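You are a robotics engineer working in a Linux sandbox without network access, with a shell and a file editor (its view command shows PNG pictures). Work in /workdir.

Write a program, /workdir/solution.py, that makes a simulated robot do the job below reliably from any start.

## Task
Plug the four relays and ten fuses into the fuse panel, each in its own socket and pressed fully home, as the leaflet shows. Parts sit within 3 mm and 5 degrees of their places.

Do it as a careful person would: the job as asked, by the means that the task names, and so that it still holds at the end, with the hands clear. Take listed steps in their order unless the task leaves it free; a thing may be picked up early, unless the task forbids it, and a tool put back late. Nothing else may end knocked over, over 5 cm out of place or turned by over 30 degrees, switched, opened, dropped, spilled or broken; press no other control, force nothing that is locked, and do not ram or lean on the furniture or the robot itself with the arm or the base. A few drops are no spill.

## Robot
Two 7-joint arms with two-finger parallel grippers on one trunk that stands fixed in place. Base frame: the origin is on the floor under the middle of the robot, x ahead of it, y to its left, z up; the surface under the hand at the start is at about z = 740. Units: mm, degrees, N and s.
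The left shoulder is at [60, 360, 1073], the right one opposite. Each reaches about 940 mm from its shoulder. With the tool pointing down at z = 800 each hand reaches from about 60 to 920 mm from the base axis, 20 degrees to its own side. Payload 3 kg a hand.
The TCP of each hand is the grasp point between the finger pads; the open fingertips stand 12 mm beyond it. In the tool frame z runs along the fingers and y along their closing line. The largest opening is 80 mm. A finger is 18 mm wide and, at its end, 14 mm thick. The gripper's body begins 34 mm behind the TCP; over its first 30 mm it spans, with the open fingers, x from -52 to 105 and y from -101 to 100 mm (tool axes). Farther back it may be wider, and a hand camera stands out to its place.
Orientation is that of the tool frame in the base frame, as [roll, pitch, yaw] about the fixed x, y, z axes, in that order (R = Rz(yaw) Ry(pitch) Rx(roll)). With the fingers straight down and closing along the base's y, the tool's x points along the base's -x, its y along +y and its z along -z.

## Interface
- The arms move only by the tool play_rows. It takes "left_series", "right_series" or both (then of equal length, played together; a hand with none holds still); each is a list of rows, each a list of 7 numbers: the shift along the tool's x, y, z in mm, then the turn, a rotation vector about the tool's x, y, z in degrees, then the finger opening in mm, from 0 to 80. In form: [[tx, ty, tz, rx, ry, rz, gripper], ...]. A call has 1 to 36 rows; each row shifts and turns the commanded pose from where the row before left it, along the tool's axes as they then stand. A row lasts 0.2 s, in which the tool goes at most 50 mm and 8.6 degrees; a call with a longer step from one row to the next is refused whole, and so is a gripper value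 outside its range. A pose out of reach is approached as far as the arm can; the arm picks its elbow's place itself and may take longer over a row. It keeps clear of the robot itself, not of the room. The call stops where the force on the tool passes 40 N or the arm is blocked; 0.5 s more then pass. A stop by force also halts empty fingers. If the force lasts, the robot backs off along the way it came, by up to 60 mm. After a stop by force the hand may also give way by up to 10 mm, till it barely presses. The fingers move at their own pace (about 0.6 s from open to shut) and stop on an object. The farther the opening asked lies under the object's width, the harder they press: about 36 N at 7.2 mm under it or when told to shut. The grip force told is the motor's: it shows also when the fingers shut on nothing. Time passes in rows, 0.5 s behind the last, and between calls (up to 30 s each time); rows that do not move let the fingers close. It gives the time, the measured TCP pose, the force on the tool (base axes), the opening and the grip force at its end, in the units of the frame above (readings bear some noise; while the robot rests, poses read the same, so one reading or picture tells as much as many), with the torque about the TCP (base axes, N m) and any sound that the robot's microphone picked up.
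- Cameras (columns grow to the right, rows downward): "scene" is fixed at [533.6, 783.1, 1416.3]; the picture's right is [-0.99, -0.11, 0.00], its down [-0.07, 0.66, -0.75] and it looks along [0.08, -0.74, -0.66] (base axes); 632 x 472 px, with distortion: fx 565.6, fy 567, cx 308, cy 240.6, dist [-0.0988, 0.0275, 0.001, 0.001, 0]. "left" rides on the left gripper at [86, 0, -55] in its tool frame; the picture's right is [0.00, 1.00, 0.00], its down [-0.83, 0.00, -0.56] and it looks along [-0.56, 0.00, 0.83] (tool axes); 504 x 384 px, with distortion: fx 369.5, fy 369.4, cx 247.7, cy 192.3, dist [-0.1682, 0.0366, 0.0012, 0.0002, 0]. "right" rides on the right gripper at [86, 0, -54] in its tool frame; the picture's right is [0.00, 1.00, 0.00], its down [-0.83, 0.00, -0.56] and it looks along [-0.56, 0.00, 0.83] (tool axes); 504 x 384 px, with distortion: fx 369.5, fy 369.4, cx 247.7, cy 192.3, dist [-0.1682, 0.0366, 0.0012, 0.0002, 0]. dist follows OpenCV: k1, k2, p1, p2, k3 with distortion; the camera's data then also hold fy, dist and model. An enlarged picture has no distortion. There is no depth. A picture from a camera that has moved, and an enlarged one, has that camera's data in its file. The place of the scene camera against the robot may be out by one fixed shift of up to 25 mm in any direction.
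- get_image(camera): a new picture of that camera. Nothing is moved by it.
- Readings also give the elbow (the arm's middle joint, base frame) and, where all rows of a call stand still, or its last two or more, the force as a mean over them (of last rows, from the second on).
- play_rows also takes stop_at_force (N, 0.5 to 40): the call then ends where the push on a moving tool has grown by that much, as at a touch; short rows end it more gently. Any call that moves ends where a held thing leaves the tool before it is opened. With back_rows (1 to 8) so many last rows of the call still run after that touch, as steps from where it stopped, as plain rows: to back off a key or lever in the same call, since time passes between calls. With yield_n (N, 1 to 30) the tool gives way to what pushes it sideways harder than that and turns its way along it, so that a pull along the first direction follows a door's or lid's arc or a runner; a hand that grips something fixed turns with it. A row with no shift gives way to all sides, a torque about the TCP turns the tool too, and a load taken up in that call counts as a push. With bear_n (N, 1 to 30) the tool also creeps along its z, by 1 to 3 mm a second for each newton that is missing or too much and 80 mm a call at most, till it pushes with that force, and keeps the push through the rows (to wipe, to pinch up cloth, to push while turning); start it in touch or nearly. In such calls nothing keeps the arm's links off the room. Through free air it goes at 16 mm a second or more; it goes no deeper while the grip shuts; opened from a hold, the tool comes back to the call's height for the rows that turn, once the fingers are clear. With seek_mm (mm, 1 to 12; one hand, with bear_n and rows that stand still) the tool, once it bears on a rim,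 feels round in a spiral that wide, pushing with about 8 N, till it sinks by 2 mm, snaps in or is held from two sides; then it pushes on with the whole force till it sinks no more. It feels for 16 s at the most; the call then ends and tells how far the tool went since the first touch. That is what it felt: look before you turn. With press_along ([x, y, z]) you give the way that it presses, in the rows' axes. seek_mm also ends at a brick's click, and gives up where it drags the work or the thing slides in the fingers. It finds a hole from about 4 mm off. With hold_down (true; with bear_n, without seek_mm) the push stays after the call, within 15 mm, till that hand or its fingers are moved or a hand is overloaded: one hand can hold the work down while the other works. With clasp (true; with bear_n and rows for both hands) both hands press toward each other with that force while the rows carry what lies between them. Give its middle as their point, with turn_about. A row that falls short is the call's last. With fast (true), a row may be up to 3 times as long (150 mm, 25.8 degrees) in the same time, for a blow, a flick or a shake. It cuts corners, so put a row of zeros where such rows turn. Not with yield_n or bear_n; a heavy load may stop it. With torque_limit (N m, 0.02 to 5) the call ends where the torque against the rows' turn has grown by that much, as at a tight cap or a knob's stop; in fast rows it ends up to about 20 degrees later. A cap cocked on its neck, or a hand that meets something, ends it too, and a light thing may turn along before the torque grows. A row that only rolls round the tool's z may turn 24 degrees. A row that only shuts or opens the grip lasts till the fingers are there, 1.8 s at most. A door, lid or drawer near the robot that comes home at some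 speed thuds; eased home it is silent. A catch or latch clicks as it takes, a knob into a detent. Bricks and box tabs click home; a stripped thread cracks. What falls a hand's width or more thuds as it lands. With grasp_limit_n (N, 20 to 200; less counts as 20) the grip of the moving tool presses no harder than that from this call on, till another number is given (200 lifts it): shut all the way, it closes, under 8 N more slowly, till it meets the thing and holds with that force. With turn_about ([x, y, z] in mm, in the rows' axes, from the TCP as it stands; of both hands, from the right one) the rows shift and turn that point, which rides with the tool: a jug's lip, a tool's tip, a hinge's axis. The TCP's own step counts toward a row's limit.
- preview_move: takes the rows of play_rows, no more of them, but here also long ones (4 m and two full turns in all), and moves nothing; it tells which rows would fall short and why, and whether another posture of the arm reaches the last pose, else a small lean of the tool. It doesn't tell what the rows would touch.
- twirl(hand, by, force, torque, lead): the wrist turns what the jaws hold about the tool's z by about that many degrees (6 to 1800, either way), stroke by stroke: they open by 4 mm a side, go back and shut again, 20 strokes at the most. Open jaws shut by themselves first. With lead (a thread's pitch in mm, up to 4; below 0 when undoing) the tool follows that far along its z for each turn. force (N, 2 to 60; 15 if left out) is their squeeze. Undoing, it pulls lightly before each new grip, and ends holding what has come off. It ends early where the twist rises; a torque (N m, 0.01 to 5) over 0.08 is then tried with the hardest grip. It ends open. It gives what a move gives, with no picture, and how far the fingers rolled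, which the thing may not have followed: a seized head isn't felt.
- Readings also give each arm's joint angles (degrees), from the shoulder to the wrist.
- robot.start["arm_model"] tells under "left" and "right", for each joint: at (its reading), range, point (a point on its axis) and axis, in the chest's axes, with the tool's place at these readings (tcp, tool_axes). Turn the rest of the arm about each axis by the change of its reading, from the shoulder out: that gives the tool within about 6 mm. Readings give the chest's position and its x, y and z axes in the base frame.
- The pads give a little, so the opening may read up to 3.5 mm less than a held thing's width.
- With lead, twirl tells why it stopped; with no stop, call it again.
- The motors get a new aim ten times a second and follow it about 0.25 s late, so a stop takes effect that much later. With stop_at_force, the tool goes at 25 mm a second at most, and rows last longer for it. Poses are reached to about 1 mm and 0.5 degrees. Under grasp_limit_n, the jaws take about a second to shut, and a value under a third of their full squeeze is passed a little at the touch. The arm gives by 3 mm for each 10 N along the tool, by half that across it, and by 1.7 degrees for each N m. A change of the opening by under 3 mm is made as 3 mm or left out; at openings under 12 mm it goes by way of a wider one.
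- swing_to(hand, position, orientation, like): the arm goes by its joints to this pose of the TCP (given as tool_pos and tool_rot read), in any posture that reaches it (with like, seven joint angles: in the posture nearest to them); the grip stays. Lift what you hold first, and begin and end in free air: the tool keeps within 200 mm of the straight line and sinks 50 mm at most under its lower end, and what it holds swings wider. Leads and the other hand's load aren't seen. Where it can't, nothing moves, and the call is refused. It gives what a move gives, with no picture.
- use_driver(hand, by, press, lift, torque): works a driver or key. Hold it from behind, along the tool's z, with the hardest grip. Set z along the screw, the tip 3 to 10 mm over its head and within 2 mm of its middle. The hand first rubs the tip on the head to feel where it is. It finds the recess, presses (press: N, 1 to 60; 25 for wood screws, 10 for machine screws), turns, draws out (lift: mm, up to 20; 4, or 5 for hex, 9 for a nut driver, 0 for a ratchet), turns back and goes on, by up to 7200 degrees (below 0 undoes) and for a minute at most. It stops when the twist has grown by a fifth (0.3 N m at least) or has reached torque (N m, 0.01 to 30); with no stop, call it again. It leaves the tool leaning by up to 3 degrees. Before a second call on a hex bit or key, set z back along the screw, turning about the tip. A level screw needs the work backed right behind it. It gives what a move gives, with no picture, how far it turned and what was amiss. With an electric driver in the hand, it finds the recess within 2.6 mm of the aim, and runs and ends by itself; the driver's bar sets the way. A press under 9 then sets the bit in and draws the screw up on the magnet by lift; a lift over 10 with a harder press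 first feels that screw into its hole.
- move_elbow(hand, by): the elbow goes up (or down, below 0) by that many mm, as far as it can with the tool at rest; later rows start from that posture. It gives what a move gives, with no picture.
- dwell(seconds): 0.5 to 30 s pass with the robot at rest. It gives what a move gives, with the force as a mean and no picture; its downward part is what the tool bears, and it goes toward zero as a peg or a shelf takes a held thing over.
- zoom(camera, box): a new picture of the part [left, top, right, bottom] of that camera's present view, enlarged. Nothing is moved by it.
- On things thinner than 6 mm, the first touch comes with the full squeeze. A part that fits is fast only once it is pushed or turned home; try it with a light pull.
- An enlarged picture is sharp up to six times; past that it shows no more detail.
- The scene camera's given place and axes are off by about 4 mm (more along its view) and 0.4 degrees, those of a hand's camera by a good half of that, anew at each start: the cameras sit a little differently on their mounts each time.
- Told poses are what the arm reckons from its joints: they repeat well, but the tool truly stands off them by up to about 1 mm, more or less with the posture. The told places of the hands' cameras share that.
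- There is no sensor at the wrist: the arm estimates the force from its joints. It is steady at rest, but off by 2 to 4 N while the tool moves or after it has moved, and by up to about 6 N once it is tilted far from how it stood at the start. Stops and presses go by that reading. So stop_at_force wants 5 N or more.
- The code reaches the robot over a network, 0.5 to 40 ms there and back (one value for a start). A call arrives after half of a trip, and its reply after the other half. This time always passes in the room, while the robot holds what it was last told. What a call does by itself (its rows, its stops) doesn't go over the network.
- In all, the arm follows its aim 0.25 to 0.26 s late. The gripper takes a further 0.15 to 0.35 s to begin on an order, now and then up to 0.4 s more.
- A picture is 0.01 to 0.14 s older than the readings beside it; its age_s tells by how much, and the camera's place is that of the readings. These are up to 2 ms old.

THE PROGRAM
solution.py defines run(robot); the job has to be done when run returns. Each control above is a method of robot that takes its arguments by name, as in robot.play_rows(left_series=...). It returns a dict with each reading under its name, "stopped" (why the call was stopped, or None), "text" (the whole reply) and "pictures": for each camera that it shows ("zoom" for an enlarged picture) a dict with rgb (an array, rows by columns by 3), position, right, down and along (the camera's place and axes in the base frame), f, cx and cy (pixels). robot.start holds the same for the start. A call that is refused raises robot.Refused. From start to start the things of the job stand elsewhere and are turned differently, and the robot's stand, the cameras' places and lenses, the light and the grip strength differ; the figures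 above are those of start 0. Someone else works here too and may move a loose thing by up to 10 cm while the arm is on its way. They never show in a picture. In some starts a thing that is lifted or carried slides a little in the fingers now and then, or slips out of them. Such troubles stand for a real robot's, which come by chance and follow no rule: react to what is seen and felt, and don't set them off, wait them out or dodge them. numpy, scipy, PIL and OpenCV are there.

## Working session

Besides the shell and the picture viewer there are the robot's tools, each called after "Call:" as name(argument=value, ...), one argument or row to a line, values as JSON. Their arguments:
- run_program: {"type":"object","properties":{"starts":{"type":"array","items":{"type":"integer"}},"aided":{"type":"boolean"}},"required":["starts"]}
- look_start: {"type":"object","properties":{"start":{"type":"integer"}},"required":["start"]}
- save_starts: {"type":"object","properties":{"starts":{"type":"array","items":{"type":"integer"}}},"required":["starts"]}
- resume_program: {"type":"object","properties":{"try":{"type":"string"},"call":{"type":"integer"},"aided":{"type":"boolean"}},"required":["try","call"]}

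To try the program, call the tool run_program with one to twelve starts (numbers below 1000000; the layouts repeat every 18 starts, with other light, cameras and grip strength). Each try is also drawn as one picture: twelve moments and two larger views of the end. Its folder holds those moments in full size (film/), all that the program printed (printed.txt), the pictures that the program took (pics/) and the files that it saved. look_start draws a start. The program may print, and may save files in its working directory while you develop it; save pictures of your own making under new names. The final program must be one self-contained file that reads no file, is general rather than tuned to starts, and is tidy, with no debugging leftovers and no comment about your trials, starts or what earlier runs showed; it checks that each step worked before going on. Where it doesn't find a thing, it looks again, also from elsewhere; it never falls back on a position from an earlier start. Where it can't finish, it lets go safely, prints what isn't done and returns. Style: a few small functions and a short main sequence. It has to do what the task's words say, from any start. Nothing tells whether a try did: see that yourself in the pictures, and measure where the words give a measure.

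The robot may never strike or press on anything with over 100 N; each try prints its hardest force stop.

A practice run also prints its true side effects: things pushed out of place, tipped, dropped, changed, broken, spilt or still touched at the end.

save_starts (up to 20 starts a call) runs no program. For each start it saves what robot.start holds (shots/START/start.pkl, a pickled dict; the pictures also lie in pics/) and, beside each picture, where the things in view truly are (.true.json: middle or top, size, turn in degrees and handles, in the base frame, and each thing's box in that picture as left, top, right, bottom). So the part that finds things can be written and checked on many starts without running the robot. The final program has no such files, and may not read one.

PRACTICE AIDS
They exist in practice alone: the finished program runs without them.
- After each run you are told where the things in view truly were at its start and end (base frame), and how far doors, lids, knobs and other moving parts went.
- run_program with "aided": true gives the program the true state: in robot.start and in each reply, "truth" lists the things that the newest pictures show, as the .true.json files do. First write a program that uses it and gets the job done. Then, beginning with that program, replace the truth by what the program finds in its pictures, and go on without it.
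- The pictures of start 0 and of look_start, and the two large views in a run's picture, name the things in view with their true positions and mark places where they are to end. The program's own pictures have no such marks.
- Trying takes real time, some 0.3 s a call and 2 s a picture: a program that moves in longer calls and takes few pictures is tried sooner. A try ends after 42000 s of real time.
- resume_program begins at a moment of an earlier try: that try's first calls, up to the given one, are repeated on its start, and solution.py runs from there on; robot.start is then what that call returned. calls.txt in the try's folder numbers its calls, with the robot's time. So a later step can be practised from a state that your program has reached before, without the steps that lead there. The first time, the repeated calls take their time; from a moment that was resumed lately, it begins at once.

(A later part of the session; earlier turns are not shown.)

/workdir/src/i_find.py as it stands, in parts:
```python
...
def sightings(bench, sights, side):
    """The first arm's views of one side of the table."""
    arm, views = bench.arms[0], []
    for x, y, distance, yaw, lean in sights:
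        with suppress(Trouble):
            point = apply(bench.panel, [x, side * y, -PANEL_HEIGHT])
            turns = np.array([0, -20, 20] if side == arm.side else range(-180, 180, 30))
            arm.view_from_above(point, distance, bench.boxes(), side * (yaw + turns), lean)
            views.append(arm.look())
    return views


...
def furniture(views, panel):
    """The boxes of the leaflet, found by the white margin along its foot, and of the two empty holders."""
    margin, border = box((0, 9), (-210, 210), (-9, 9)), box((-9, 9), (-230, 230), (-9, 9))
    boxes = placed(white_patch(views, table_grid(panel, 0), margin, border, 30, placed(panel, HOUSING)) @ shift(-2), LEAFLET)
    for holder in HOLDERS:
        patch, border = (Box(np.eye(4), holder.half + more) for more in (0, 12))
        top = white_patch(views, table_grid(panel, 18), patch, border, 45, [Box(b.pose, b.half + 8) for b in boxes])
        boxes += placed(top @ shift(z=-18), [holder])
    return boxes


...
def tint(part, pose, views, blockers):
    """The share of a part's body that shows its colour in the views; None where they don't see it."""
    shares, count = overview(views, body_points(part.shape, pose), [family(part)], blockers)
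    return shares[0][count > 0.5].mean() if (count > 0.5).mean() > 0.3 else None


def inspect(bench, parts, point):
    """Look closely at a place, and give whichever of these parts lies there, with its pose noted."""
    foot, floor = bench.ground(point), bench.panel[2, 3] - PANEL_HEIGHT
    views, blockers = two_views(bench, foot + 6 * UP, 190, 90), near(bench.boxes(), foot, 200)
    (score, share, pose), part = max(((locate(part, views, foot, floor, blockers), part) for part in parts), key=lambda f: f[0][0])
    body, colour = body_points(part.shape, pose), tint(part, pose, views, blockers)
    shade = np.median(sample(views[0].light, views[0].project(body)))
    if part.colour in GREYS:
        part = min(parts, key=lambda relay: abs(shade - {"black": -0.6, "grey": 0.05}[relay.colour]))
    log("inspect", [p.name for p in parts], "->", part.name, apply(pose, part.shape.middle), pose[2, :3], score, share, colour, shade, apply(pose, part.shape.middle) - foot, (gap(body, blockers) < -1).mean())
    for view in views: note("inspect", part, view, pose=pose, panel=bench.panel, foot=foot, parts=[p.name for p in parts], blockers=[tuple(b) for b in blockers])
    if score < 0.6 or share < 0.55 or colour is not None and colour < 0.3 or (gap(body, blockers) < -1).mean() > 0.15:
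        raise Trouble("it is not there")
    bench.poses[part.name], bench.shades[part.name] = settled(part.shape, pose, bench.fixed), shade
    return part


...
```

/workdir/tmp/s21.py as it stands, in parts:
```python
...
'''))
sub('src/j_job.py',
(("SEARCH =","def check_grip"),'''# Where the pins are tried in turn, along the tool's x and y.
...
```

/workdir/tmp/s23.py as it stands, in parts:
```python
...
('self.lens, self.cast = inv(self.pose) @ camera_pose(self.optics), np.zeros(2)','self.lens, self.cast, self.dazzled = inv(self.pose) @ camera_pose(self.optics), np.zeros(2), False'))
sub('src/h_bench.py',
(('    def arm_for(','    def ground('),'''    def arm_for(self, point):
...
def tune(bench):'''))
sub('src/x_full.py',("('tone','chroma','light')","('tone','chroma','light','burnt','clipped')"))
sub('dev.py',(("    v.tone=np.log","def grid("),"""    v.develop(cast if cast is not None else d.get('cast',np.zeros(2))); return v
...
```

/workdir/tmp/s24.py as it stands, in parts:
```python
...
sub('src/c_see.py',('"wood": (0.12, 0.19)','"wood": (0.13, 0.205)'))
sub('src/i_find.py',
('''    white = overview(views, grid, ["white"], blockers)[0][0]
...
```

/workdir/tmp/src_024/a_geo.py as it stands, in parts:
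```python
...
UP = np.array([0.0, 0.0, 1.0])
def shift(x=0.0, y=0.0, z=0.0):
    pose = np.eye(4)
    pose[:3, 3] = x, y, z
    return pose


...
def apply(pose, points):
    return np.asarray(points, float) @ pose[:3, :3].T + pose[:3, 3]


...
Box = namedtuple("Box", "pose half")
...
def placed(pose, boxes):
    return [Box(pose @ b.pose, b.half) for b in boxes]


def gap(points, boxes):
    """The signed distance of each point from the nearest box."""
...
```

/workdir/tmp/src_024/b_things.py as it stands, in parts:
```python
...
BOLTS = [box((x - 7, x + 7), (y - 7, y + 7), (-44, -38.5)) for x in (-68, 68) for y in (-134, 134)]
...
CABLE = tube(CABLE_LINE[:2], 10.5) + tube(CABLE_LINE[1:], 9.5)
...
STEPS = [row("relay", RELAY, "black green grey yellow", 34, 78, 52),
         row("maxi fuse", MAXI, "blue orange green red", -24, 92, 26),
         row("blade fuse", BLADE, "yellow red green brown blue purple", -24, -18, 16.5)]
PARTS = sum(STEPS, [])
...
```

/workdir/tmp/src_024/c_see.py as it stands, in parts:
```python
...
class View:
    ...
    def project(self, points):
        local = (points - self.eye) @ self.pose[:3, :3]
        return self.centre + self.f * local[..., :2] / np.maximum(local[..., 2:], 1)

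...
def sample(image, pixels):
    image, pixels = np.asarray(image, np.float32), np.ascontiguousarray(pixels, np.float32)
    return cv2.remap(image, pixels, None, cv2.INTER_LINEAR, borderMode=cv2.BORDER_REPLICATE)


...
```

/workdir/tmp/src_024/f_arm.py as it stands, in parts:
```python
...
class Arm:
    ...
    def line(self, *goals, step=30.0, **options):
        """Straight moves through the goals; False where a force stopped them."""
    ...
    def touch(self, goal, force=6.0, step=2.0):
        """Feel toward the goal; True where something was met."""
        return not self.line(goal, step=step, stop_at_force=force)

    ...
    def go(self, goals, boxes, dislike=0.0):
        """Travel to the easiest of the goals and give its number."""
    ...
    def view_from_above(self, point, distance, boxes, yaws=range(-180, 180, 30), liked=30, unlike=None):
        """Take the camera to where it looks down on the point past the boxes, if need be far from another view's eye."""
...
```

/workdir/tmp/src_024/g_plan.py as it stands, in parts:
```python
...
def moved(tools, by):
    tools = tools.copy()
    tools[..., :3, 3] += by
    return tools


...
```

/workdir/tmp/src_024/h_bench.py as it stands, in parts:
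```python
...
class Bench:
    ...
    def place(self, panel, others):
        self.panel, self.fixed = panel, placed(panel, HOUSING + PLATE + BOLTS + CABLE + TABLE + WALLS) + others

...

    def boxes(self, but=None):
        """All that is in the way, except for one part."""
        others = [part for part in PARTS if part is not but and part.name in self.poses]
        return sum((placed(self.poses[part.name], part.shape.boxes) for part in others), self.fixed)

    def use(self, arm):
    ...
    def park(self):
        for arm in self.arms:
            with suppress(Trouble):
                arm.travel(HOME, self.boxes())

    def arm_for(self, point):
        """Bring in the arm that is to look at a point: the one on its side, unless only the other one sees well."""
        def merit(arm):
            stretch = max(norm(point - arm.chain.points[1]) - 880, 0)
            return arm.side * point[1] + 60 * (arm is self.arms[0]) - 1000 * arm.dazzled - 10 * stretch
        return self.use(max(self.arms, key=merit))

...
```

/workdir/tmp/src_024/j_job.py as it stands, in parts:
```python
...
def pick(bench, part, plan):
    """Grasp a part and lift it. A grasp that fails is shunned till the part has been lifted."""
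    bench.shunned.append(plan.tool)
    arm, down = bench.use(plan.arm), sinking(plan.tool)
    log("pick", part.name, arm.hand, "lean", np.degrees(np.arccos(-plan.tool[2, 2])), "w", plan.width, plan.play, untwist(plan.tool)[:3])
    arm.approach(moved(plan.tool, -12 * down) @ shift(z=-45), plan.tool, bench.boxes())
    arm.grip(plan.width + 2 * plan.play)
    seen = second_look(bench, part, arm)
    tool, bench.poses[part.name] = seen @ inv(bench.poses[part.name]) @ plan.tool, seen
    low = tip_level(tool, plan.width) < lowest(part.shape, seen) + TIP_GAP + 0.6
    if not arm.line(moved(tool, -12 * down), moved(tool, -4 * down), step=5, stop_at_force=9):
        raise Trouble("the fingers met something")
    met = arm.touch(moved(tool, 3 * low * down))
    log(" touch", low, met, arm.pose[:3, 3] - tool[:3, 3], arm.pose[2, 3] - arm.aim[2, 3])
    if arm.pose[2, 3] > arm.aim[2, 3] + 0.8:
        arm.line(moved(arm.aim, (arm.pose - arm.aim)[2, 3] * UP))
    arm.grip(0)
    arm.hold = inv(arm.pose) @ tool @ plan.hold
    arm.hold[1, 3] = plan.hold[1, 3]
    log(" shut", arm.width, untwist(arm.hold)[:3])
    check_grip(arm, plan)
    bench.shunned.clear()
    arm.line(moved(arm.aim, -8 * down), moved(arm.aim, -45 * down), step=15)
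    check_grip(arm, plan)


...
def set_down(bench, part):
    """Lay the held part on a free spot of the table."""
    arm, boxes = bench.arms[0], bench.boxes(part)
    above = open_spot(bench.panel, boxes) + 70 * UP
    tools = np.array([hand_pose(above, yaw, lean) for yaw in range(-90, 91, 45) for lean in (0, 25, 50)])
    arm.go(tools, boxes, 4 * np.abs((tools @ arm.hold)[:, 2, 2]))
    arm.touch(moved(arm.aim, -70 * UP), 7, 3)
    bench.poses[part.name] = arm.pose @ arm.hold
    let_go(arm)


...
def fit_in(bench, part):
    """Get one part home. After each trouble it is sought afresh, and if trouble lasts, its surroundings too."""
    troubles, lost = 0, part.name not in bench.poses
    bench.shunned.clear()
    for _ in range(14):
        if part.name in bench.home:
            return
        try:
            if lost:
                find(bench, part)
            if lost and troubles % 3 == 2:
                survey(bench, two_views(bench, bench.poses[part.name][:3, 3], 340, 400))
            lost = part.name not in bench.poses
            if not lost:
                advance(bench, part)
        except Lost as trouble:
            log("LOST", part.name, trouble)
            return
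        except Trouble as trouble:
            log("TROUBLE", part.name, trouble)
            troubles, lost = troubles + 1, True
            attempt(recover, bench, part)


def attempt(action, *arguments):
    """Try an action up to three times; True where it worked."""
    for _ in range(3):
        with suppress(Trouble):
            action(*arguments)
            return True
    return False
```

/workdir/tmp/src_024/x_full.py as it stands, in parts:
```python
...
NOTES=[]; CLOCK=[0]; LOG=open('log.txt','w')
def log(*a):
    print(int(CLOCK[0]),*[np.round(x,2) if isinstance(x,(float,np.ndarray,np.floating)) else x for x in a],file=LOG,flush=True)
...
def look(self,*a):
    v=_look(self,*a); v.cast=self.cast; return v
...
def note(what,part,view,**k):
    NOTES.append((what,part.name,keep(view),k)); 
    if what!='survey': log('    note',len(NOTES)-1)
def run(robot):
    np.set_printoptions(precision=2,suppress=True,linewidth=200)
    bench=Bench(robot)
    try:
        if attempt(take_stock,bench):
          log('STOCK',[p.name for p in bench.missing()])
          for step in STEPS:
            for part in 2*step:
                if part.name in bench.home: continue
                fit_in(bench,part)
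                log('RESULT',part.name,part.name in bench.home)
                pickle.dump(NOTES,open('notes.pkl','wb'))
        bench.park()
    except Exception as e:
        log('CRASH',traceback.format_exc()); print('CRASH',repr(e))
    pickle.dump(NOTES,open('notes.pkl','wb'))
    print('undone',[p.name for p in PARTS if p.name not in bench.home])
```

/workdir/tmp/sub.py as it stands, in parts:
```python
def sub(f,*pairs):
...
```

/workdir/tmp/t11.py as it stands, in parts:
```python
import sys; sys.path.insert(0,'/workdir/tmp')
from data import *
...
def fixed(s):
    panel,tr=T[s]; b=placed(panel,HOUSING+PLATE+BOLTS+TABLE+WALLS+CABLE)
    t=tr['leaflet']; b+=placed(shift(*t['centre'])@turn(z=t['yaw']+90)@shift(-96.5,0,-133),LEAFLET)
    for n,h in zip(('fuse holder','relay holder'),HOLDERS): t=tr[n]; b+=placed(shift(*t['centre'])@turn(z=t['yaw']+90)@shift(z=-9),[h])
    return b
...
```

```bash
cd /workdir; grep -H -E "TROUBLE|LOST|CRASH|STOPPED|blind|swap|drag |STOCK|cast|limit" runs/029*/log.txt | sed 's/runs.029_start//; s/.log.txt//' | cut -c1-150; grep -v -E "bear|note" runs/029_start124/log.txt | awk '$1>=880' | grep -v "force on the tool changed" | grep -E -A3 "yellow blade" | cut -c1-190 | head -70; tail -4 runs/029_start1031/calls.txt
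```

```text
1012:33 cast [-0.06 -0.02] False [0. 0. 0. 0. 0.]
1012:68 cast [-0.06 -0.04] False [0. 0. 0. 0. 0.]
1012:273 STOCK []
1012:1120 drag blue blade fuse right 0 [762.12 -39.44 763.36   0.   180.     0.  ] [ 20.71 -77.27   0.  ] True [0.18 0.24 0.44]
1012:1225 TROUBLE purple blade fuse it is not well between the fingers
1013:37 cast [0. 0.] True [0.29 0.26 0.   0.23 0.  ]
1013:73 cast [0. 0.] False [0. 0. 0. 0. 0.]
1013:94 STOPPED left None [  45.9   40.4   15.3   73.4  -31.3   50.5 -120.7] [  59.19   45.2     2.61   65.61  -23.73   45.2  -136.12] [ 527.   -291.1
1013:100 STOPPED left None [ 30.3  36.2  -2.4  77.8   4.2  59.9 -33.7] [ 24.46  38.01   4.69  76.67   0.34  60.33 -32.12] [ 713.5    -2.1  1001.5    8
1013:369 STOCK []
1031:36 cast [-0.01  0.04] False [0. 0. 0. 0. 0.]
1031:72 cast [-0.02  0.03] False [0. 0. 0. 0. 0.]
1031:279 STOCK []
1031:1115 STOPPED right stopped (right hand): the held thing left the tool; the commanded pose is now the measured one [  18.7   27.3   10.9  109.8   
1031:1115 TROUBLE blue blade fuse the arm was stopped on its way
1032:33 cast [0.03 0.07] False [0. 0. 0. 0. 0.]
1032:67 cast [-0.    0.05] True [0.31 0.42 0.   0.   0.  ]
1032:105 STOPPED right None [  39.6   41.4   22.1   71.2  -24.1   54.9 -130.5] [  57.3    50.36    4.22   53.83  -13.81   60.73 -145.28] [ 530.    280
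1032:108 STOPPED right None [  42.1   53.1   11.7   58.3  -43.1   36.5 -137.6] [  47.54   52.46   -0.69   61.31  -24.13   27.69 -145.11] [ 656.    288
1032:293 STOCK []
124:33 cast [-0.02  0.  ] False [0. 0. 0. 0. 0.]
124:66 cast [-0.07 -0.03] True [0.8  0.86 0.84 0.51 0.41]
124:97 STOPPED right None [ 49.6  32.5  12.9  79.5 -14.3  73.2 -40.2] [ 56.04  39.38   7.9   68.63  -7.95  77.73 -25.55] [ 435.3   229.8  1021.9   140
124:282 STOCK []
124:845     stop: stopped in row 1 (right hand): the force on the tool passed its limit at 43 N (the reading [-0.5  1.5  0.1]
124:845 TROUBLE yellow blade fuse it is not well between the fingers
124:918 STOPPED right None [ 49.6  32.6  12.8  79.5 -14.4  73.1 -39.9] [ 56.04  39.38   7.9   68.63  -7.95  77.73 -25.55] [ 436.8   228.8  1020.9   14
124:1043 STOPPED right None [  43.5   63.6   26.7   45.1  -29.4   37.9 -154.8] [  49.67   62.8    17.08   45.25  -18.62   31.68 -175.95] [ 568.1   386
124:1128 LOST yellow blade fuse it is not found
124:1472 STOPPED right None [ 49.7  32.7  12.8  79.4 -14.3  73.  -39.7] [ 56.04  39.38   7.9   68.63  -7.95  77.73 -25.55] [ 436.    230.2  1020.7   1
124:1615 STOPPED right None [  44.1   63.8   25.7   44.4  -27.9   38.1 -156. ] [  49.67   62.8    17.08   45.25  -18.62   31.68 -175.95] [ 567.8   387
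124:1691 LOST yellow blade fuse it is not found
891 inspect ['yellow blade fuse'] -> yellow blade fuse [612.51 -86.93 794.23] [-0.03  1.   -0.01] 0.6 0.72 None 0.18 [-9.28  9.67  3.67] 1.0
914 REFUSED right it found no way there; nothing moved [ 41.3  13.   14.1 109.7 -25.1  58.6 -81.8] [ 56.04  39.38   7.9   68.63  -7.95  77.73 -25.55] [ 452.7   109.1  1027.5   167.4   -44.7 
918   after [ 49.6  32.6  12.8  79.5 -14.4  73.1 -39.9] [ 41.37 -21.28  -3.5    3.9    1.41 -15.12] None
918 STOPPED right None [ 49.6  32.6  12.8  79.5 -14.4  73.1 -39.9] [ 56.04  39.38   7.9   68.63  -7.95  77.73 -25.55] [ 436.8   228.8  1020.9   140.44 -107.1    11.41] [ 415.52  269.58 1013.
974 inspect ['yellow blade fuse'] -> yellow blade fuse [ 658.05 -131.64  748.56] [-0.01  1.   -0.03] 1.1 0.99 0.99 -0.24 [-2.54 -0.7   2.01] 0.36
1038 REFUSED right it found no way there; nothing moved [ 36.7  51.7   4.1  53.4  -1.1  69.4 -20.6] [  49.67   62.8    17.08   45.25  -18.62   31.68 -175.95] [677.8  146.2  986.1  -87.42 151
1043   after [  43.5   63.6   26.7   45.1  -29.4   37.9 -154.8] [-12.64  32.49  -1.96  -2.13  -4.05  19.15] None
1043 STOPPED right None [  43.5   63.6   26.7   45.1  -29.4   37.9 -154.8] [  49.67   62.8    17.08   45.25  -18.62   31.68 -175.95] [ 568.1   386.8  1013.2  -142.54  -52.31  -41.1 ] [ 545.3
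1097 inspect ['yellow blade fuse'] -> yellow blade fuse [ 657.77 -131.5   748.76] [ 0.01  1.   -0.01] 1.1 1.0 1.0 -0.25 [-2.76  1.62  2.2 ] 0.42
1128 inspect ['yellow blade fuse'] -> yellow blade fuse [624.46 -91.6  796.89] [ 0.  0. -1.] 0.75 0.76 0.63 -0.24 [4.02 4.05 6.34] 0.4
1128 LOST yellow blade fuse it is not found
1128 RESULT yellow blade fuse False
1128 pick red blade fuse right lean 0.0 w 19.2 4.5 [ 805.41 -280.85  753.23]
1156   moved [-0.65 -0.88 -0.  ] 0.19 1.77 0.99
1161  touch True False [ 0.24  0.12 -0.92] 2.07
--
1523 inspect ['yellow blade fuse'] -> yellow blade fuse [ 658.54 -131.71  747.92] [-0.01  1.   -0.04] 0.98 0.98 0.99 -0.18 [-1.87 -0.83  1.36] 0.26
1553 inspect ['yellow blade fuse'] -> yellow blade fuse [605.97 -73.21 796.64] [-0.  0. -1.] 0.75 0.72 None 0.04 [4.54 6.84 6.08] 0.6
1609 REFUSED right it found no way there; nothing moved [ 37.4  51.9   2.7  53.1   0.3  69.7 -21.2] [  49.67   62.8    17.08   45.25  -18.62   31.68 -175.95] [678.4  145.9  986.6  -87.51 151
1615   after [  44.1   63.8   25.7   44.4  -27.9   38.1 -156. ] [-12.44  31.68  -0.98  -1.89  -4.21  18.79] None
1615 STOPPED right None [  44.1   63.8   25.7   44.4  -27.9   38.1 -156. ] [  49.67   62.8    17.08   45.25  -18.62   31.68 -175.95] [ 567.8   387.9  1012.6  -142.37  -52.89  -40.88] [ 545.3
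1666 inspect ['yellow blade fuse'] -> yellow blade fuse [ 658.2  -131.63  748.6 ] [-0.01  1.   -0.02] 1.08 1.0 1.0 -0.21 [-2.28  1.22  2.05] 0.38
1691 inspect ['yellow blade fuse'] -> yellow blade fuse [624.66 -91.75 800.21] [-0.  0. -1.] 0.81 0.72 0.72 -0.26 [4.67 3.9  9.66] 0.4
1691 LOST yellow blade fuse it is not found
1691 RESULT yellow blade fuse False
862 1367.6 s play_rows
863 1367.6 s zoom
864 1370.3 s swing_to
865 1371.2 s swing_to
```

View /workdir/runs/029_start1031/film.png

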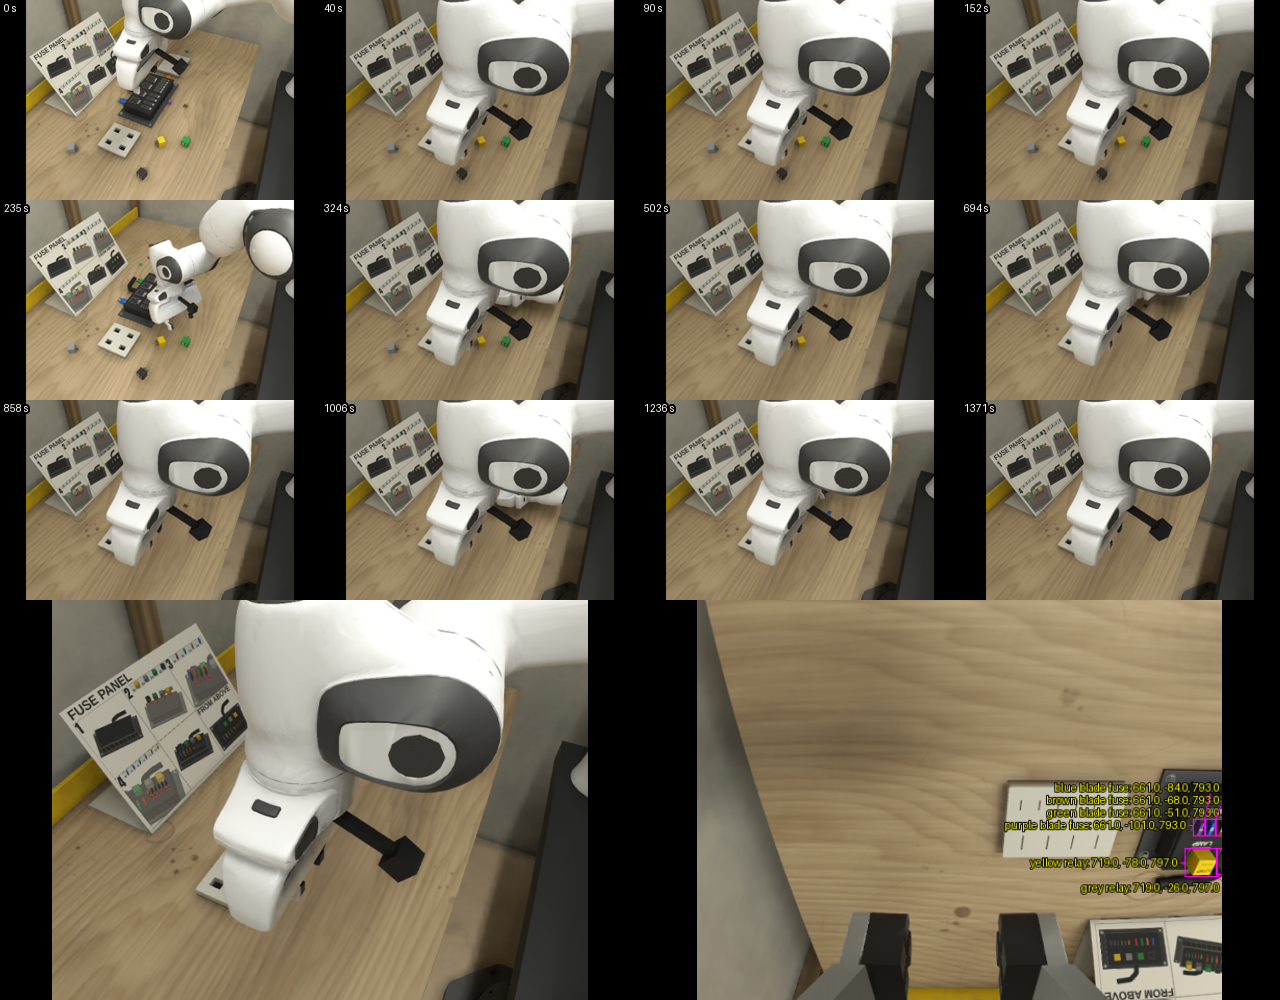

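```bash
cd /workdir; export OMP_NUM_THREADS=1 OPENBLAS_NUM_THREADS=1; f(){ grep -v -E "bear|note" runs/$1/log.txt | awk -v a=$2 -v b=$3 '$1>=a && $1<=b' | cut -c1-215; echo; }; f 029_start124 825 865; f 023_start122 1226 1256; f 023_start137 620 690; grep -h furniture runs/023_start122/log.txt runs/023_start137/log.txt; grep -n "note" runs/023_start122/log.txt | awk '$1~/:12[2-5]/' ; grep -n "note" runs/023_start137/log.txt | awk '$1~/:6[2-5]/'; grep -n "note" runs/029_start124/log.txt | awk '$1~/:8[3-5]/'
```

```text
827  probe (0.4, 0) [ 0.16 -0.15] depth 7.97 [-1.6  3.9 12.1]
829  push [ 0.17  0.04  0.19 -0.6   0.4  -0.07] [ 0.7  4.1 14.3] True 28.4
832 RESULT red maxi fuse True
832 pick yellow blade fuse right lean 0.0 w 19.2 4.5 [ 651.45 -152.98  759.26]
840   moved [-0.09 -0.5   0.01] 0.04 1.25 1.0
844  touch True False [ 0.14  0.08 -2.67] 0.34
845     stop: stopped in row 1 (right hand): the force on the tool passed its limit at 43 N (the reading [-0.5  1.5  0.1]
845  shut 9.7 [-13.04  -2.8    8.04]
845   width 9.7 19.2
845 TROUBLE yellow blade fuse it is not well between the fingers
846  recover 0.0 [ 661.77 -141.06  749.46]
854 inspect ['yellow blade fuse'] -> yellow blade fuse [ 657.73 -131.57  748.65] [ 0.  1. -0.] 1.02 0.99 1.0 -0.21 [2.15 9.71 2.09] 0.42

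1226 inspect ['green blade fuse'] -> green blade fuse [769.52 -84.92 742.22] [ 0.  1. -0.] 1.44 0.95 1.0 -0.61 [-2.72 -0.96  2.18] 0.0
1226 pick green blade fuse right lean 0.0 w 18.9 4.5 [773.02 -89.8  752.74]
1234   moved [ 0.2  -0.4  -0.02] 0.06 1.29 0.91
1237     stop: stopped in row 11 (right hand): the force on the tool changed by as much as was asked; the [ 1.9 -1.2  0.8]
1237 TROUBLE green blade fuse the fingers met something
1243 inspect ['green blade fuse'] -> green blade fuse [769.36 -84.83 742.1 ] [ 0.01  1.   -0.02] 1.39 0.95 0.99 -0.62 [-0.35  0.49  2.06] 0.0
1243 pick green blade fuse right lean 0.0 w 18.9 4.5 [772.87 -89.7  752.74]
1252   moved [-0.32  0.26 -0.02] -0.03 1.5 0.86
1255     stop: stopped in row 11 (right hand): the force on the tool changed by as much as was asked; the [1.4 1.1 2.5]
1255 TROUBLE green blade fuse the fingers met something

620 pick yellow relay left lean 0.0 w 27.9 4.5 [828.26 241.4  758.14]
624   moved [-0.44 -0.71 -0.05] 0.12 1.84 0.94
628     stop: stopped in row 12 (left hand): the force on the tool changed by as much as was asked; the  [0.  0.5 0.6]
628 TROUBLE yellow relay the fingers met something
634 inspect ['yellow relay'] -> yellow relay [825.01 234.26 753.71] [ 0. -1. -0.] 2.13 0.91 1.0 0.02 [ 0.3   0.39 14.01] 0.0
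634 pick yellow relay left lean 0.0 w 27.9 4.5 [828.13 241.08 758.14]
647   moved [-0.21  0.37  0.02] 0.05 2.07 0.97
650     stop: stopped in row 11 (left hand): the force on the tool changed by as much as was asked; the  [-0.5  1.9  1.9]
650 TROUBLE yellow relay the fingers met something
657 inspect ['yellow relay'] -> yellow relay [824.81 234.39 753.61] [ 0. -1. -0.] 1.92 0.86 1.0 0.08 [ 0.01 -0.25 13.92] 0.0
679 inspect ['yellow blade fuse'] -> yellow blade fuse [815.37 242.85 747.31] [-0.  0. -1.] 0.86 0.83 0 0.15 [ 5.56 -2.28  7.61] 0.64
679 pick yellow relay left lean 20.0 w 27.9 4.5 [827.5  240.28 759.46]

80 furniture [994.69  15.68   6.  ] [ 682.71 -124.2     0.  ] [684.71 405.8    0.  ]
70 furniture [1007.03   59.9     0.  ] [ 734.53 -224.1     0.  ] [732.53 305.9    0.  ]
462:1226     note 98
463:1226     note 99
466:1234     note 100
470:1243     note 101
471:1243     note 102
474:1252     note 103
187:624     note 64
191:634     note 65
192:634     note 66
195:647     note 67
199:657     note 68
200:657     note 69
336:832     note 77
340:840     note 78
348:854     note 79
349:854     note 80
```

```bash
cd /workdir; export OMP_NUM_THREADS=1 OPENBLAS_NUM_THREADS=1; cat > tmp/s25.py <<'EOF'
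import sys; sys.path.insert(0,'/workdir/tmp')
from sub import sub
sub('src/b_things.py',(("BOLTS =","TABLE ="),""))
sub('src/h_bench.py',("PLATE + BOLTS + CABLE","PLATE + CABLE"),
('''    def boxes(self, but=None):
        """All that is in the way, except for one part."""
        others = [part for part in PARTS if part is not but and part.name in self.poses]
        return sum((placed(self.poses[part.name], part.shape.boxes) for part in others), self.fixed)
''','''    def part_boxes(self, but=None):
        others = [part for part in PARTS if part is not but and part.name in self.poses]
        return [b for part in others for b in placed(self.poses[part.name], part.shape.boxes)]

    def boxes(self, but=None):
        """All that is in the way, except for one part."""
        return self.fixed + self.part_boxes(but)
'''))
sub('tmp/t11.py',("PLATE+BOLTS","PLATE"))
sub('src/i_find.py',
("boxes += placed(top @ shift(z=-18), [holder])","boxes += placed(top @ shift(z=-18), [Box(holder.pose, holder.half + [2.5, 2.5, 0])])"),
("apply(pose, part.shape.middle) - foot, (gap(body, blockers) < -1).mean())","apply(pose, part.shape.middle) - foot, shared)"),
("    shade = np.median(sample(views[0].light, views[0].project(body)))\n","    shade, shared = np.median(sample(views[0].light, views[0].project(body))), (gap(body, bench.part_boxes()) < -1).mean()\n"),
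("colour < 0.3 or (gap(body, blockers) < -1).mean() > 0.15:","colour < 0.3 or shared > 0.15:"))
sub('src/j_job.py',
('''    if arm.pose[2, 3] > arm.aim[2, 3] + 0.8:
        arm.line(moved(arm.aim, (arm.pose - arm.aim)[2, 3] * UP))
''','''    level = arm.pose[2, 3] if arm.pose[2, 3] > tool[2, 3] - 2 else tool[2, 3]
    if level > arm.aim[2, 3] + 0.8:
        arm.line(moved(arm.aim, (level - arm.aim[2, 3]) * UP))
'''),
('''    arm.go(tools, boxes, 4 * np.abs((tools @ arm.hold)[:, 2, 2]))
    arm.touch(moved(arm.aim, -70 * UP), 7, 3)
''','''    with suppress(Trouble):
        arm.go(tools, boxes, 4 * np.abs((tools @ arm.hold)[:, 2, 2]))
    arm.touch(moved(arm.aim, (above[2] - 70 - arm.aim[2, 3]) * UP), 7, 3)
'''),
('''"""Lay the held part on a free spot of the table."""''','''"""Lay the held part on a free spot of the table, or else on what is under it."""'''),
("        except Trouble as trouble:\n            log(\"TROUBLE\", part.name, trouble)","        except (Trouble, ValueError) as trouble:\n            log(\"TROUBLE\", part.name, trouble, '' if isinstance(trouble, Trouble) else 'CRASH' + traceback.format_exc())"),
('''def attempt(''','''def review(bench):
    """Look at the panel: a part that doesn't show in its socket is not home after all."""
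    arm = bench.arm_for(bench.panel[:3, 3])
    arm.view_from_above(bench.panel[:3, 3], 340, bench.boxes(), (0, -30, 30), 24)
    view = arm.look(bench.panel[:3, 3], 260)
    note("review", PARTS[0], view, panel=bench.panel)
    log("review", [round(tint(part, bench.poses[part.name], [view], bench.boxes(part)) or -1, 2) for part in PARTS if part.name in bench.home])
    for part in PARTS:
        colour = tint(part, bench.poses[part.name], [view], bench.boxes(part)) if part.name in bench.home else None
        if colour is not None and colour < 0.15:
            log("UNHOME", part.name)
            bench.home.remove(part.name)
            del bench.poses[part.name]


def attempt('''))
sub('src/x_full.py',
(("          for step in STEPS:","    except Exception"),'''          for step in STEPS:
            for _ in range(2):
              if all(part.name in bench.home for part in step): break
              for part in step:
                if part.name in bench.home: continue
                fit_in(bench,part)
                log('RESULT',part.name,part.name in bench.home)
                pickle.dump(NOTES,open('notes.pkl','wb'))
              attempt(review,bench)
        else: bench.park()
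'''))
EOF
python tmp/s25.py; ./build.sh full; cd tmp; python - <<'EOF'
from t11 import *
for s in range(18): print(s,[ (np.array(T[s][1][n]['centre'])-T[s][0][:3,3]).round()[:2].tolist()+[T[s][1][n]['yaw']] for n in ('fuse holder','relay holder')],end='; ')
EOF
echo; time python t11.py | cut -c1-210
```

```text
0 [[0.0, -275.0, -90.0], [0.0, 255.0, -90.0]]; 1 [[-1.0, -273.0, -90.0], [-1.0, 257.0, -90.0]]; 2 [[-1.0, -273.0, -90.0], [-1.0, 257.0, -90.0]]; 3 [[-0.0, -274.0, -90.0], [-0.0, 256.0, -90.0]]; 4 [[-1.0, -276.0, -90.0], [-1.0, 254.0, -90.0]]; 5 [[0.0, -274.0, -90.0], [0.0, 256.0, -90.0]]; 6 [[1.0, -273.0, -90.0], [1.0, 257.0, -90.0]]; 7 [[-15.0, -306.0, -87.0], [-0.0, 255.0, -90.0]]; 8 [[1.0, -276.0, -90.0], [1.0, 254.0, -90.0]]; 9 [[-1.0, -276.0, -90.0], [-1.0, 254.0, -90.0]]; 10 [[1.0, -274.0, -90.0], [1.0, 256.0, -90.0]]; 11 [[1.0, -275.0, -90.0], [1.0, 255.0, -90.0]]; 12 [[-1.0, -276.0, -90.0], [-1.0, 254.0, -90.0]]; 13 [[-0.0, -275.0, -90.0], [-0.0, 255.0, -90.0]]; 14 [[0.0, -274.0, -90.0], [0.0, 256.0, -90.0]]; 15 [[-0.0, -273.0, -90.0], [-0.0, 257.0, -90.0]]; 16 [[0.0, -276.0, -90.0], [0.0, 254.0, -90.0]]; 17 [[-1.0, -276.0, -90.0], [-1.0, 254.0, -90.0]]; 
0 blue maxi fuse [-78.  27. -40.] up[0. 1. 0.] | r w34 p4.5 lean 0>0 y-56 | r w29 p4.5 lean 80>10 t 2.5
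0 red maxi fuse [  75. -196.  -46.] up[ 0.  1. -0.] | r w34 p4.5 lean 0>0 y-56 | r w29 p4.5 lean 80>10 t 3.0
1 black relay [230. 289. -36.] up[ 0. -1. -0.] | drag l0 [-80.   0.] lean 20 | l w28 p4.5 lean 0>0 y-56 | r w28 p4.5 lean 80>10 t 13.7
2 grey relay [111. 110. -36.] up[-0. -1.  0.] | l w36 p4.5 lean 10>10 y-56 | r w28 p4.5 lean 80>10 t 5.3
2 yellow blade fuse [-117.  -44.  -47.] up[-0.  1. -0.] | l w19 p4.5 lean 0>0 y-56 | l w19 p4.5 lean 80>10 t 1.5
2 green blade fuse [  45. -366.  -48.] up[ 0.  1. -0.] | r w19 p4.5 lean 0>0 y-56 | r w19 p4.5 lean 80>10 t 1.4
2 purple blade fuse [ -26. -158.  -47.] up[ 0.  1. -0.] | r w19 p6.1 lean 0>0 open | r w19 p4.5 lean 0>0 y-56 | r w19 p4.5 lean 80>10 t 4.4
3 black relay [ 91. -84. -33.] up[ 0.1 -1.  -0.2] | r w28 p7.6 lean 8>9 y-56 | r w28 p4.5 lean 80>10 t 12.1
3 blue maxi fuse [   5. -143.  -40.] up[-0.  1. -0.] | r w34 p4.5 lean 0>0 y-56 | r w29 p4.5 lean 80>10 t 2.9
3 green maxi fuse [ 198. -357.  -46.] up[-0.  1. -0.] | drag r80 [-69. -40.] lean 0 | r w29 p4.5 lean 0>0 y-56 | r w29 p4.5 lean 80>10 t 13.9
3 yellow blade fuse [-77. -79. -41.] up[-0.  1. -0.] | l w19 p6.1 lean 0>0 y-56 | l w19 p4.5 lean 80>10 t 2.6
4 black relay [-51. 156. -34.] up[0.  1.  0.1] | r w28 p4.5 lean 30>26 y-56 | l w28 p4.5 lean 80>10 t 5.2
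4 green relay [ 88.  50. -36.] up[ 1. -0. -0.] | l w28 p4.5 lean 10>10 y-56 | l w28 p4.5 lean 80>10 t 4.7
4 red maxi fuse [ 135. -209.  -46.] up[ 0.  1. -0.] | r w34 p4.5 lean 10>10 y-56 | r w29 p4.5 lean 80>10 t 1.8
4 brown blade fuse [ 116. -157.  -47.] up[-0.  1. -0.] | r w19 p4.5 lean 0>0 y-70 | r w19 p4.5 lean 80>10 t 1.7
4 blue blade fuse [ 77. -81. -41.] up[ 0.  1. -0.] | drag r0 [ -0. -80.] lean 6 | r w19 p4.5 lean 0>0 y-84 | r w19 p4.5 lean 80>10 t 14.6
4 purple blade fuse [-124.  -10.  -47.] up[ 0.  1. -0.] | l w19 p4.5 lean 0>0 y-98 | r w19 p4.5 lean 80>10 t 1.9
5 blue maxi fuse [104.  67. -46.] up[-0.  1. -0.] | l w29 p4.5 lean 0>0 y-56 | l w29 p4.5 lean 80>10 t 2.5
5 orange maxi fuse [ -15. -171.  -46.] up[0. 1. 0.] | r w34 p4.5 lean 0>0 y-56 | r w29 p4.5 lean 80>10 t 5.1
5 yellow blade fuse [  57. -152.  -42.] up[-0.3  0.9 -0.3] | r w19 p4.5 lean 16>18 y-56 | r w19 p4.5 lean 80>10 t 1.5
5 green blade fuse [ 162. -209.  -47.] up[ 0.  1. -0.] | r w19 p4.5 lean 10>10 y-56 | r w19 p4.5 lean 80>10 t 1.1
5 purple blade fuse [-90. -17. -41.] up[-0.  1.  0.] | r w19 p4.5 lean 0>0 y-98 | r w19 p4.5 lean 80>10 t 1.3
6 yellow relay missing
6 green maxi fuse [-175.  -65.  -27.] up[0. 0. 1.] | r w29 p4.5 lean 0>0 t 1.6
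6 brown blade fuse [ -77. -275.  -47.] up[-0.  1. -0.] | r w19 p4.5 lean 0>0 y-70 | r w19 p4.5 lean 80>10 t 1.5
7 blue maxi fuse [ 154. -248.  -45.] up[-0.  1. -0.] | r w34 p4.5 lean 10>10 y-56 | r w29 p4.5 lean 80>10 t 2.1
7 yellow blade fuse [110. -88. -40.] up[-1. -0.  0.] | r w5 p6.1 lean 10>10 open | r w19 p4.5 lean 20>70 y-70 | r w19 p4.5 lean 80>10 t 17.1
7 green blade fuse [ 92. -50. -47.] up[ 0.  1. -0.] | l w19 p2.5 lean 0>0 y-70 | r w19 p4.5 lean 80>10 t 2.7
8 grey relay [133. 171. -40.] up[-0.1 -1.   0. ] | l w36 p4.5 lean 1>5 y-56 | r w28 p4.5 lean 80>10 t 4.6
8 green maxi fuse [  70. -386.  -45.] up[-0.  1. -0.] | r w29 p2.5 lean 0>0 y-56 | r w29 p4.5 lean 80>10 t 2.4
9 red maxi fuse [ 83.  60. -41.] up[0.3 0.9 0. ] | l w34 p2.5 lean 20>2 y-56 | r w29 p4.5 lean 80>10 t 6.8
9 red blade fuse [ -17. -137.  -41.] up[ 0.  1. -0.] | r w19 p4.5 lean 0>0 y-56 | r w19 p4.5 lean 80>10 t 1.9
10 green maxi fuse [ 79. -45. -40.] up[ 0.  1. -0.] | drag r0 [ -0. -80.] lean 0 | r w29 p4.5 lean 0>0 y-56 | r w29 p4.5 lean 80>10 t 19.8
10 blue blade fuse [-88. -39. -42.] up[-0.4  0.  -0.9] | r w5 p4.5 lean 1>39 open | r w5 p4.5 lean 10>20 open | r w19 p4.5 lean 20>70 y-84 | r w19 p4.5 lean 80>10 t 7.3
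11 orange maxi fuse [  52. -165.  -45.] up[ 0.  1. -0.] | r w34 p4.5 lean 10>10 y-56 | r w29 p4.5 lean 80>10 t 1.7
11 green maxi fuse [ 92.  26. -42.] up[ 0.1  1.  -0.2] | drag l80 [ 0. 40.] lean 20 | drag l80 [ 0. 80.] lean 12 | l w29 p4.5 lean 0>0 y-56 | l w29 p4.5 lean 80>10 t 20.8
11 green blade fuse [ 88. -78. -45.] up[ 0.   1.  -0.3] | drag r80 [ -0. -80.] lean 12 | r w19 p4.5 lean 10>10 y-56 | r w19 p4.5 lean 80>10 t 9.3
11 blue blade fuse [ 125. -141.  -47.] up[-0.  1. -0.] | drag r0 [-40. -69.] lean 20 | r w19 p4.5 lean 0>0 y-84 | r w19 p4.5 lean 80>10 t 9.1
11 purple blade fuse [  80. -242.  -47.] up[ 0.  1. -0.] | r w19 p7.6 lean 0>0 y-56 | r w19 p4.5 lean 80>10 t 2.1
12 orange maxi fuse [ 122. -138.  -46.] up[ 0.  1. -0.] | r w34 p4.5 lean 0>0 y-56 | r w29 p4.5 lean 80>10 t 1.9
13 green relay [185. 258. -36.] up[ 0. -1. -0.] | l w36 p4.5 lean 30>30 y-56 | r w28 p4.5 lean 80>10 t 3.0
13 yellow relay [116. 190. -36.] up[-0. -1. -0.] | l w36 p4.5 lean 30>30 y-56 | r w28 p4.5 lean 80>10 t 3.7
13 green blade fuse [ 71. -47. -41.] up[-0.  1. -0.] | r w19 p6.1 lean 0>0 y-70 | r w19 p4.5 lean 80>10 t 2.0
14 blue maxi fuse [ 93. -61. -42.] up[0.2 1.  0.1] | l w34 p6.1 lean 3>11 y-56 | l w29 p4.5 lean 80>10 t 4.4
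14 orange maxi fuse [ 82. -99. -39.] up[ 0.4  0.9 -0. ] | drag l0 [ 0. 40.] lean 0 | drag l0 [ 21. -77.] lean 0 | l w34 p4.5 lean 10>10 y-56 | l w29 p4.5 lean 80>10 t 38.5
14 green blade fuse [ 142. -177.  -47.] up[ 0.  1. -0.] | drag r0 [-40. -69.] lean 20 | r w19 p4.5 lean 0>0 y-56 | r w19 p4.5 lean 80>10 t 11.2
15 green blade fuse [109. -96. -47.] up[ 0.  1. -0.] | r w19 p7.6 lean 0>0 y-56 | r w19 p4.5 lean 80>10 t 2.4
15 purple blade fuse [-125.  -80.  -48.] up[ 0.  1. -0.] | r w19 p4.5 lean 0>0 y-98 | r w19 p4.5 lean 80>10 t 1.6
16 red maxi fuse [ -62. -134.  -40.] up[-0.  1. -0.] | r w34 p4.5 lean 0>0 y-56 | r w29 p4.5 lean 80>10 t 2.0
16 yellow blade fuse [  63. -141.  -41.] up[ 0.  1. -0.] | r w19 p4.5 lean 0>0 y-56 | r w19 p4.5 lean 80>10 t 1.0
16 red blade fuse [ 217. -281.  -48.] up[ 0.  1. -0.] | r w19 p4.5 lean 0>0 y-56 | r w19 p4.5 lean 80>10 t 1.0
16 purple blade fuse [  35. -182.  -48.] up[-0.  1.  0.] | r w19 p7.6 lean 10>10 y-98 | r w19 p4.5 lean 80>10 t 3.2
17 blue maxi fuse [-135. -149.  -46.] up[0. 1. 0.] | l w34 p4.5 lean 0>0 y-56 | l w29 p4.5 lean 80>10 t 1.9
17 red maxi fuse [ 133. -192.  -46.] up[ 0.  1. -0.] | r w34 p4.5 lean 20>20 y-56 | r w29 p4.5 lean 80>10 t 2.7
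real	7m54.523s
user	14m50.778s
sys	0m3.343s
```

```bash
cd /workdir; ls; wc -l src/*.py solution.py; cat build.sh
```

```text
build.sh
dev.py
lib0.py
mont.py
pics
runs
shots
solution.py
src
start0
tmp
   142 src/a_geo.py
   113 src/b_things.py
   263 src/c_see.py
    99 src/d_locate.py
   200 src/f_arm.py
   205 src/g_plan.py
    68 src/h_bench.py
   246 src/i_find.py
   296 src/j_job.py
    66 src/x_aided.py
    29 src/x_cal.py
    60 src/x_collect.py
    24 src/x_comp.py
    39 src/x_full.py
    20 src/x_stick.py
  1671 solution.py
  3541 total
#!/bin/sh
cd /workdir; cat src/[a-w]_*.py src/x_$1.py > solution.py; python -m pyflakes solution.py 2>/dev/null || python -c "import ast;ast.parse(open('solution.py').read())"
```

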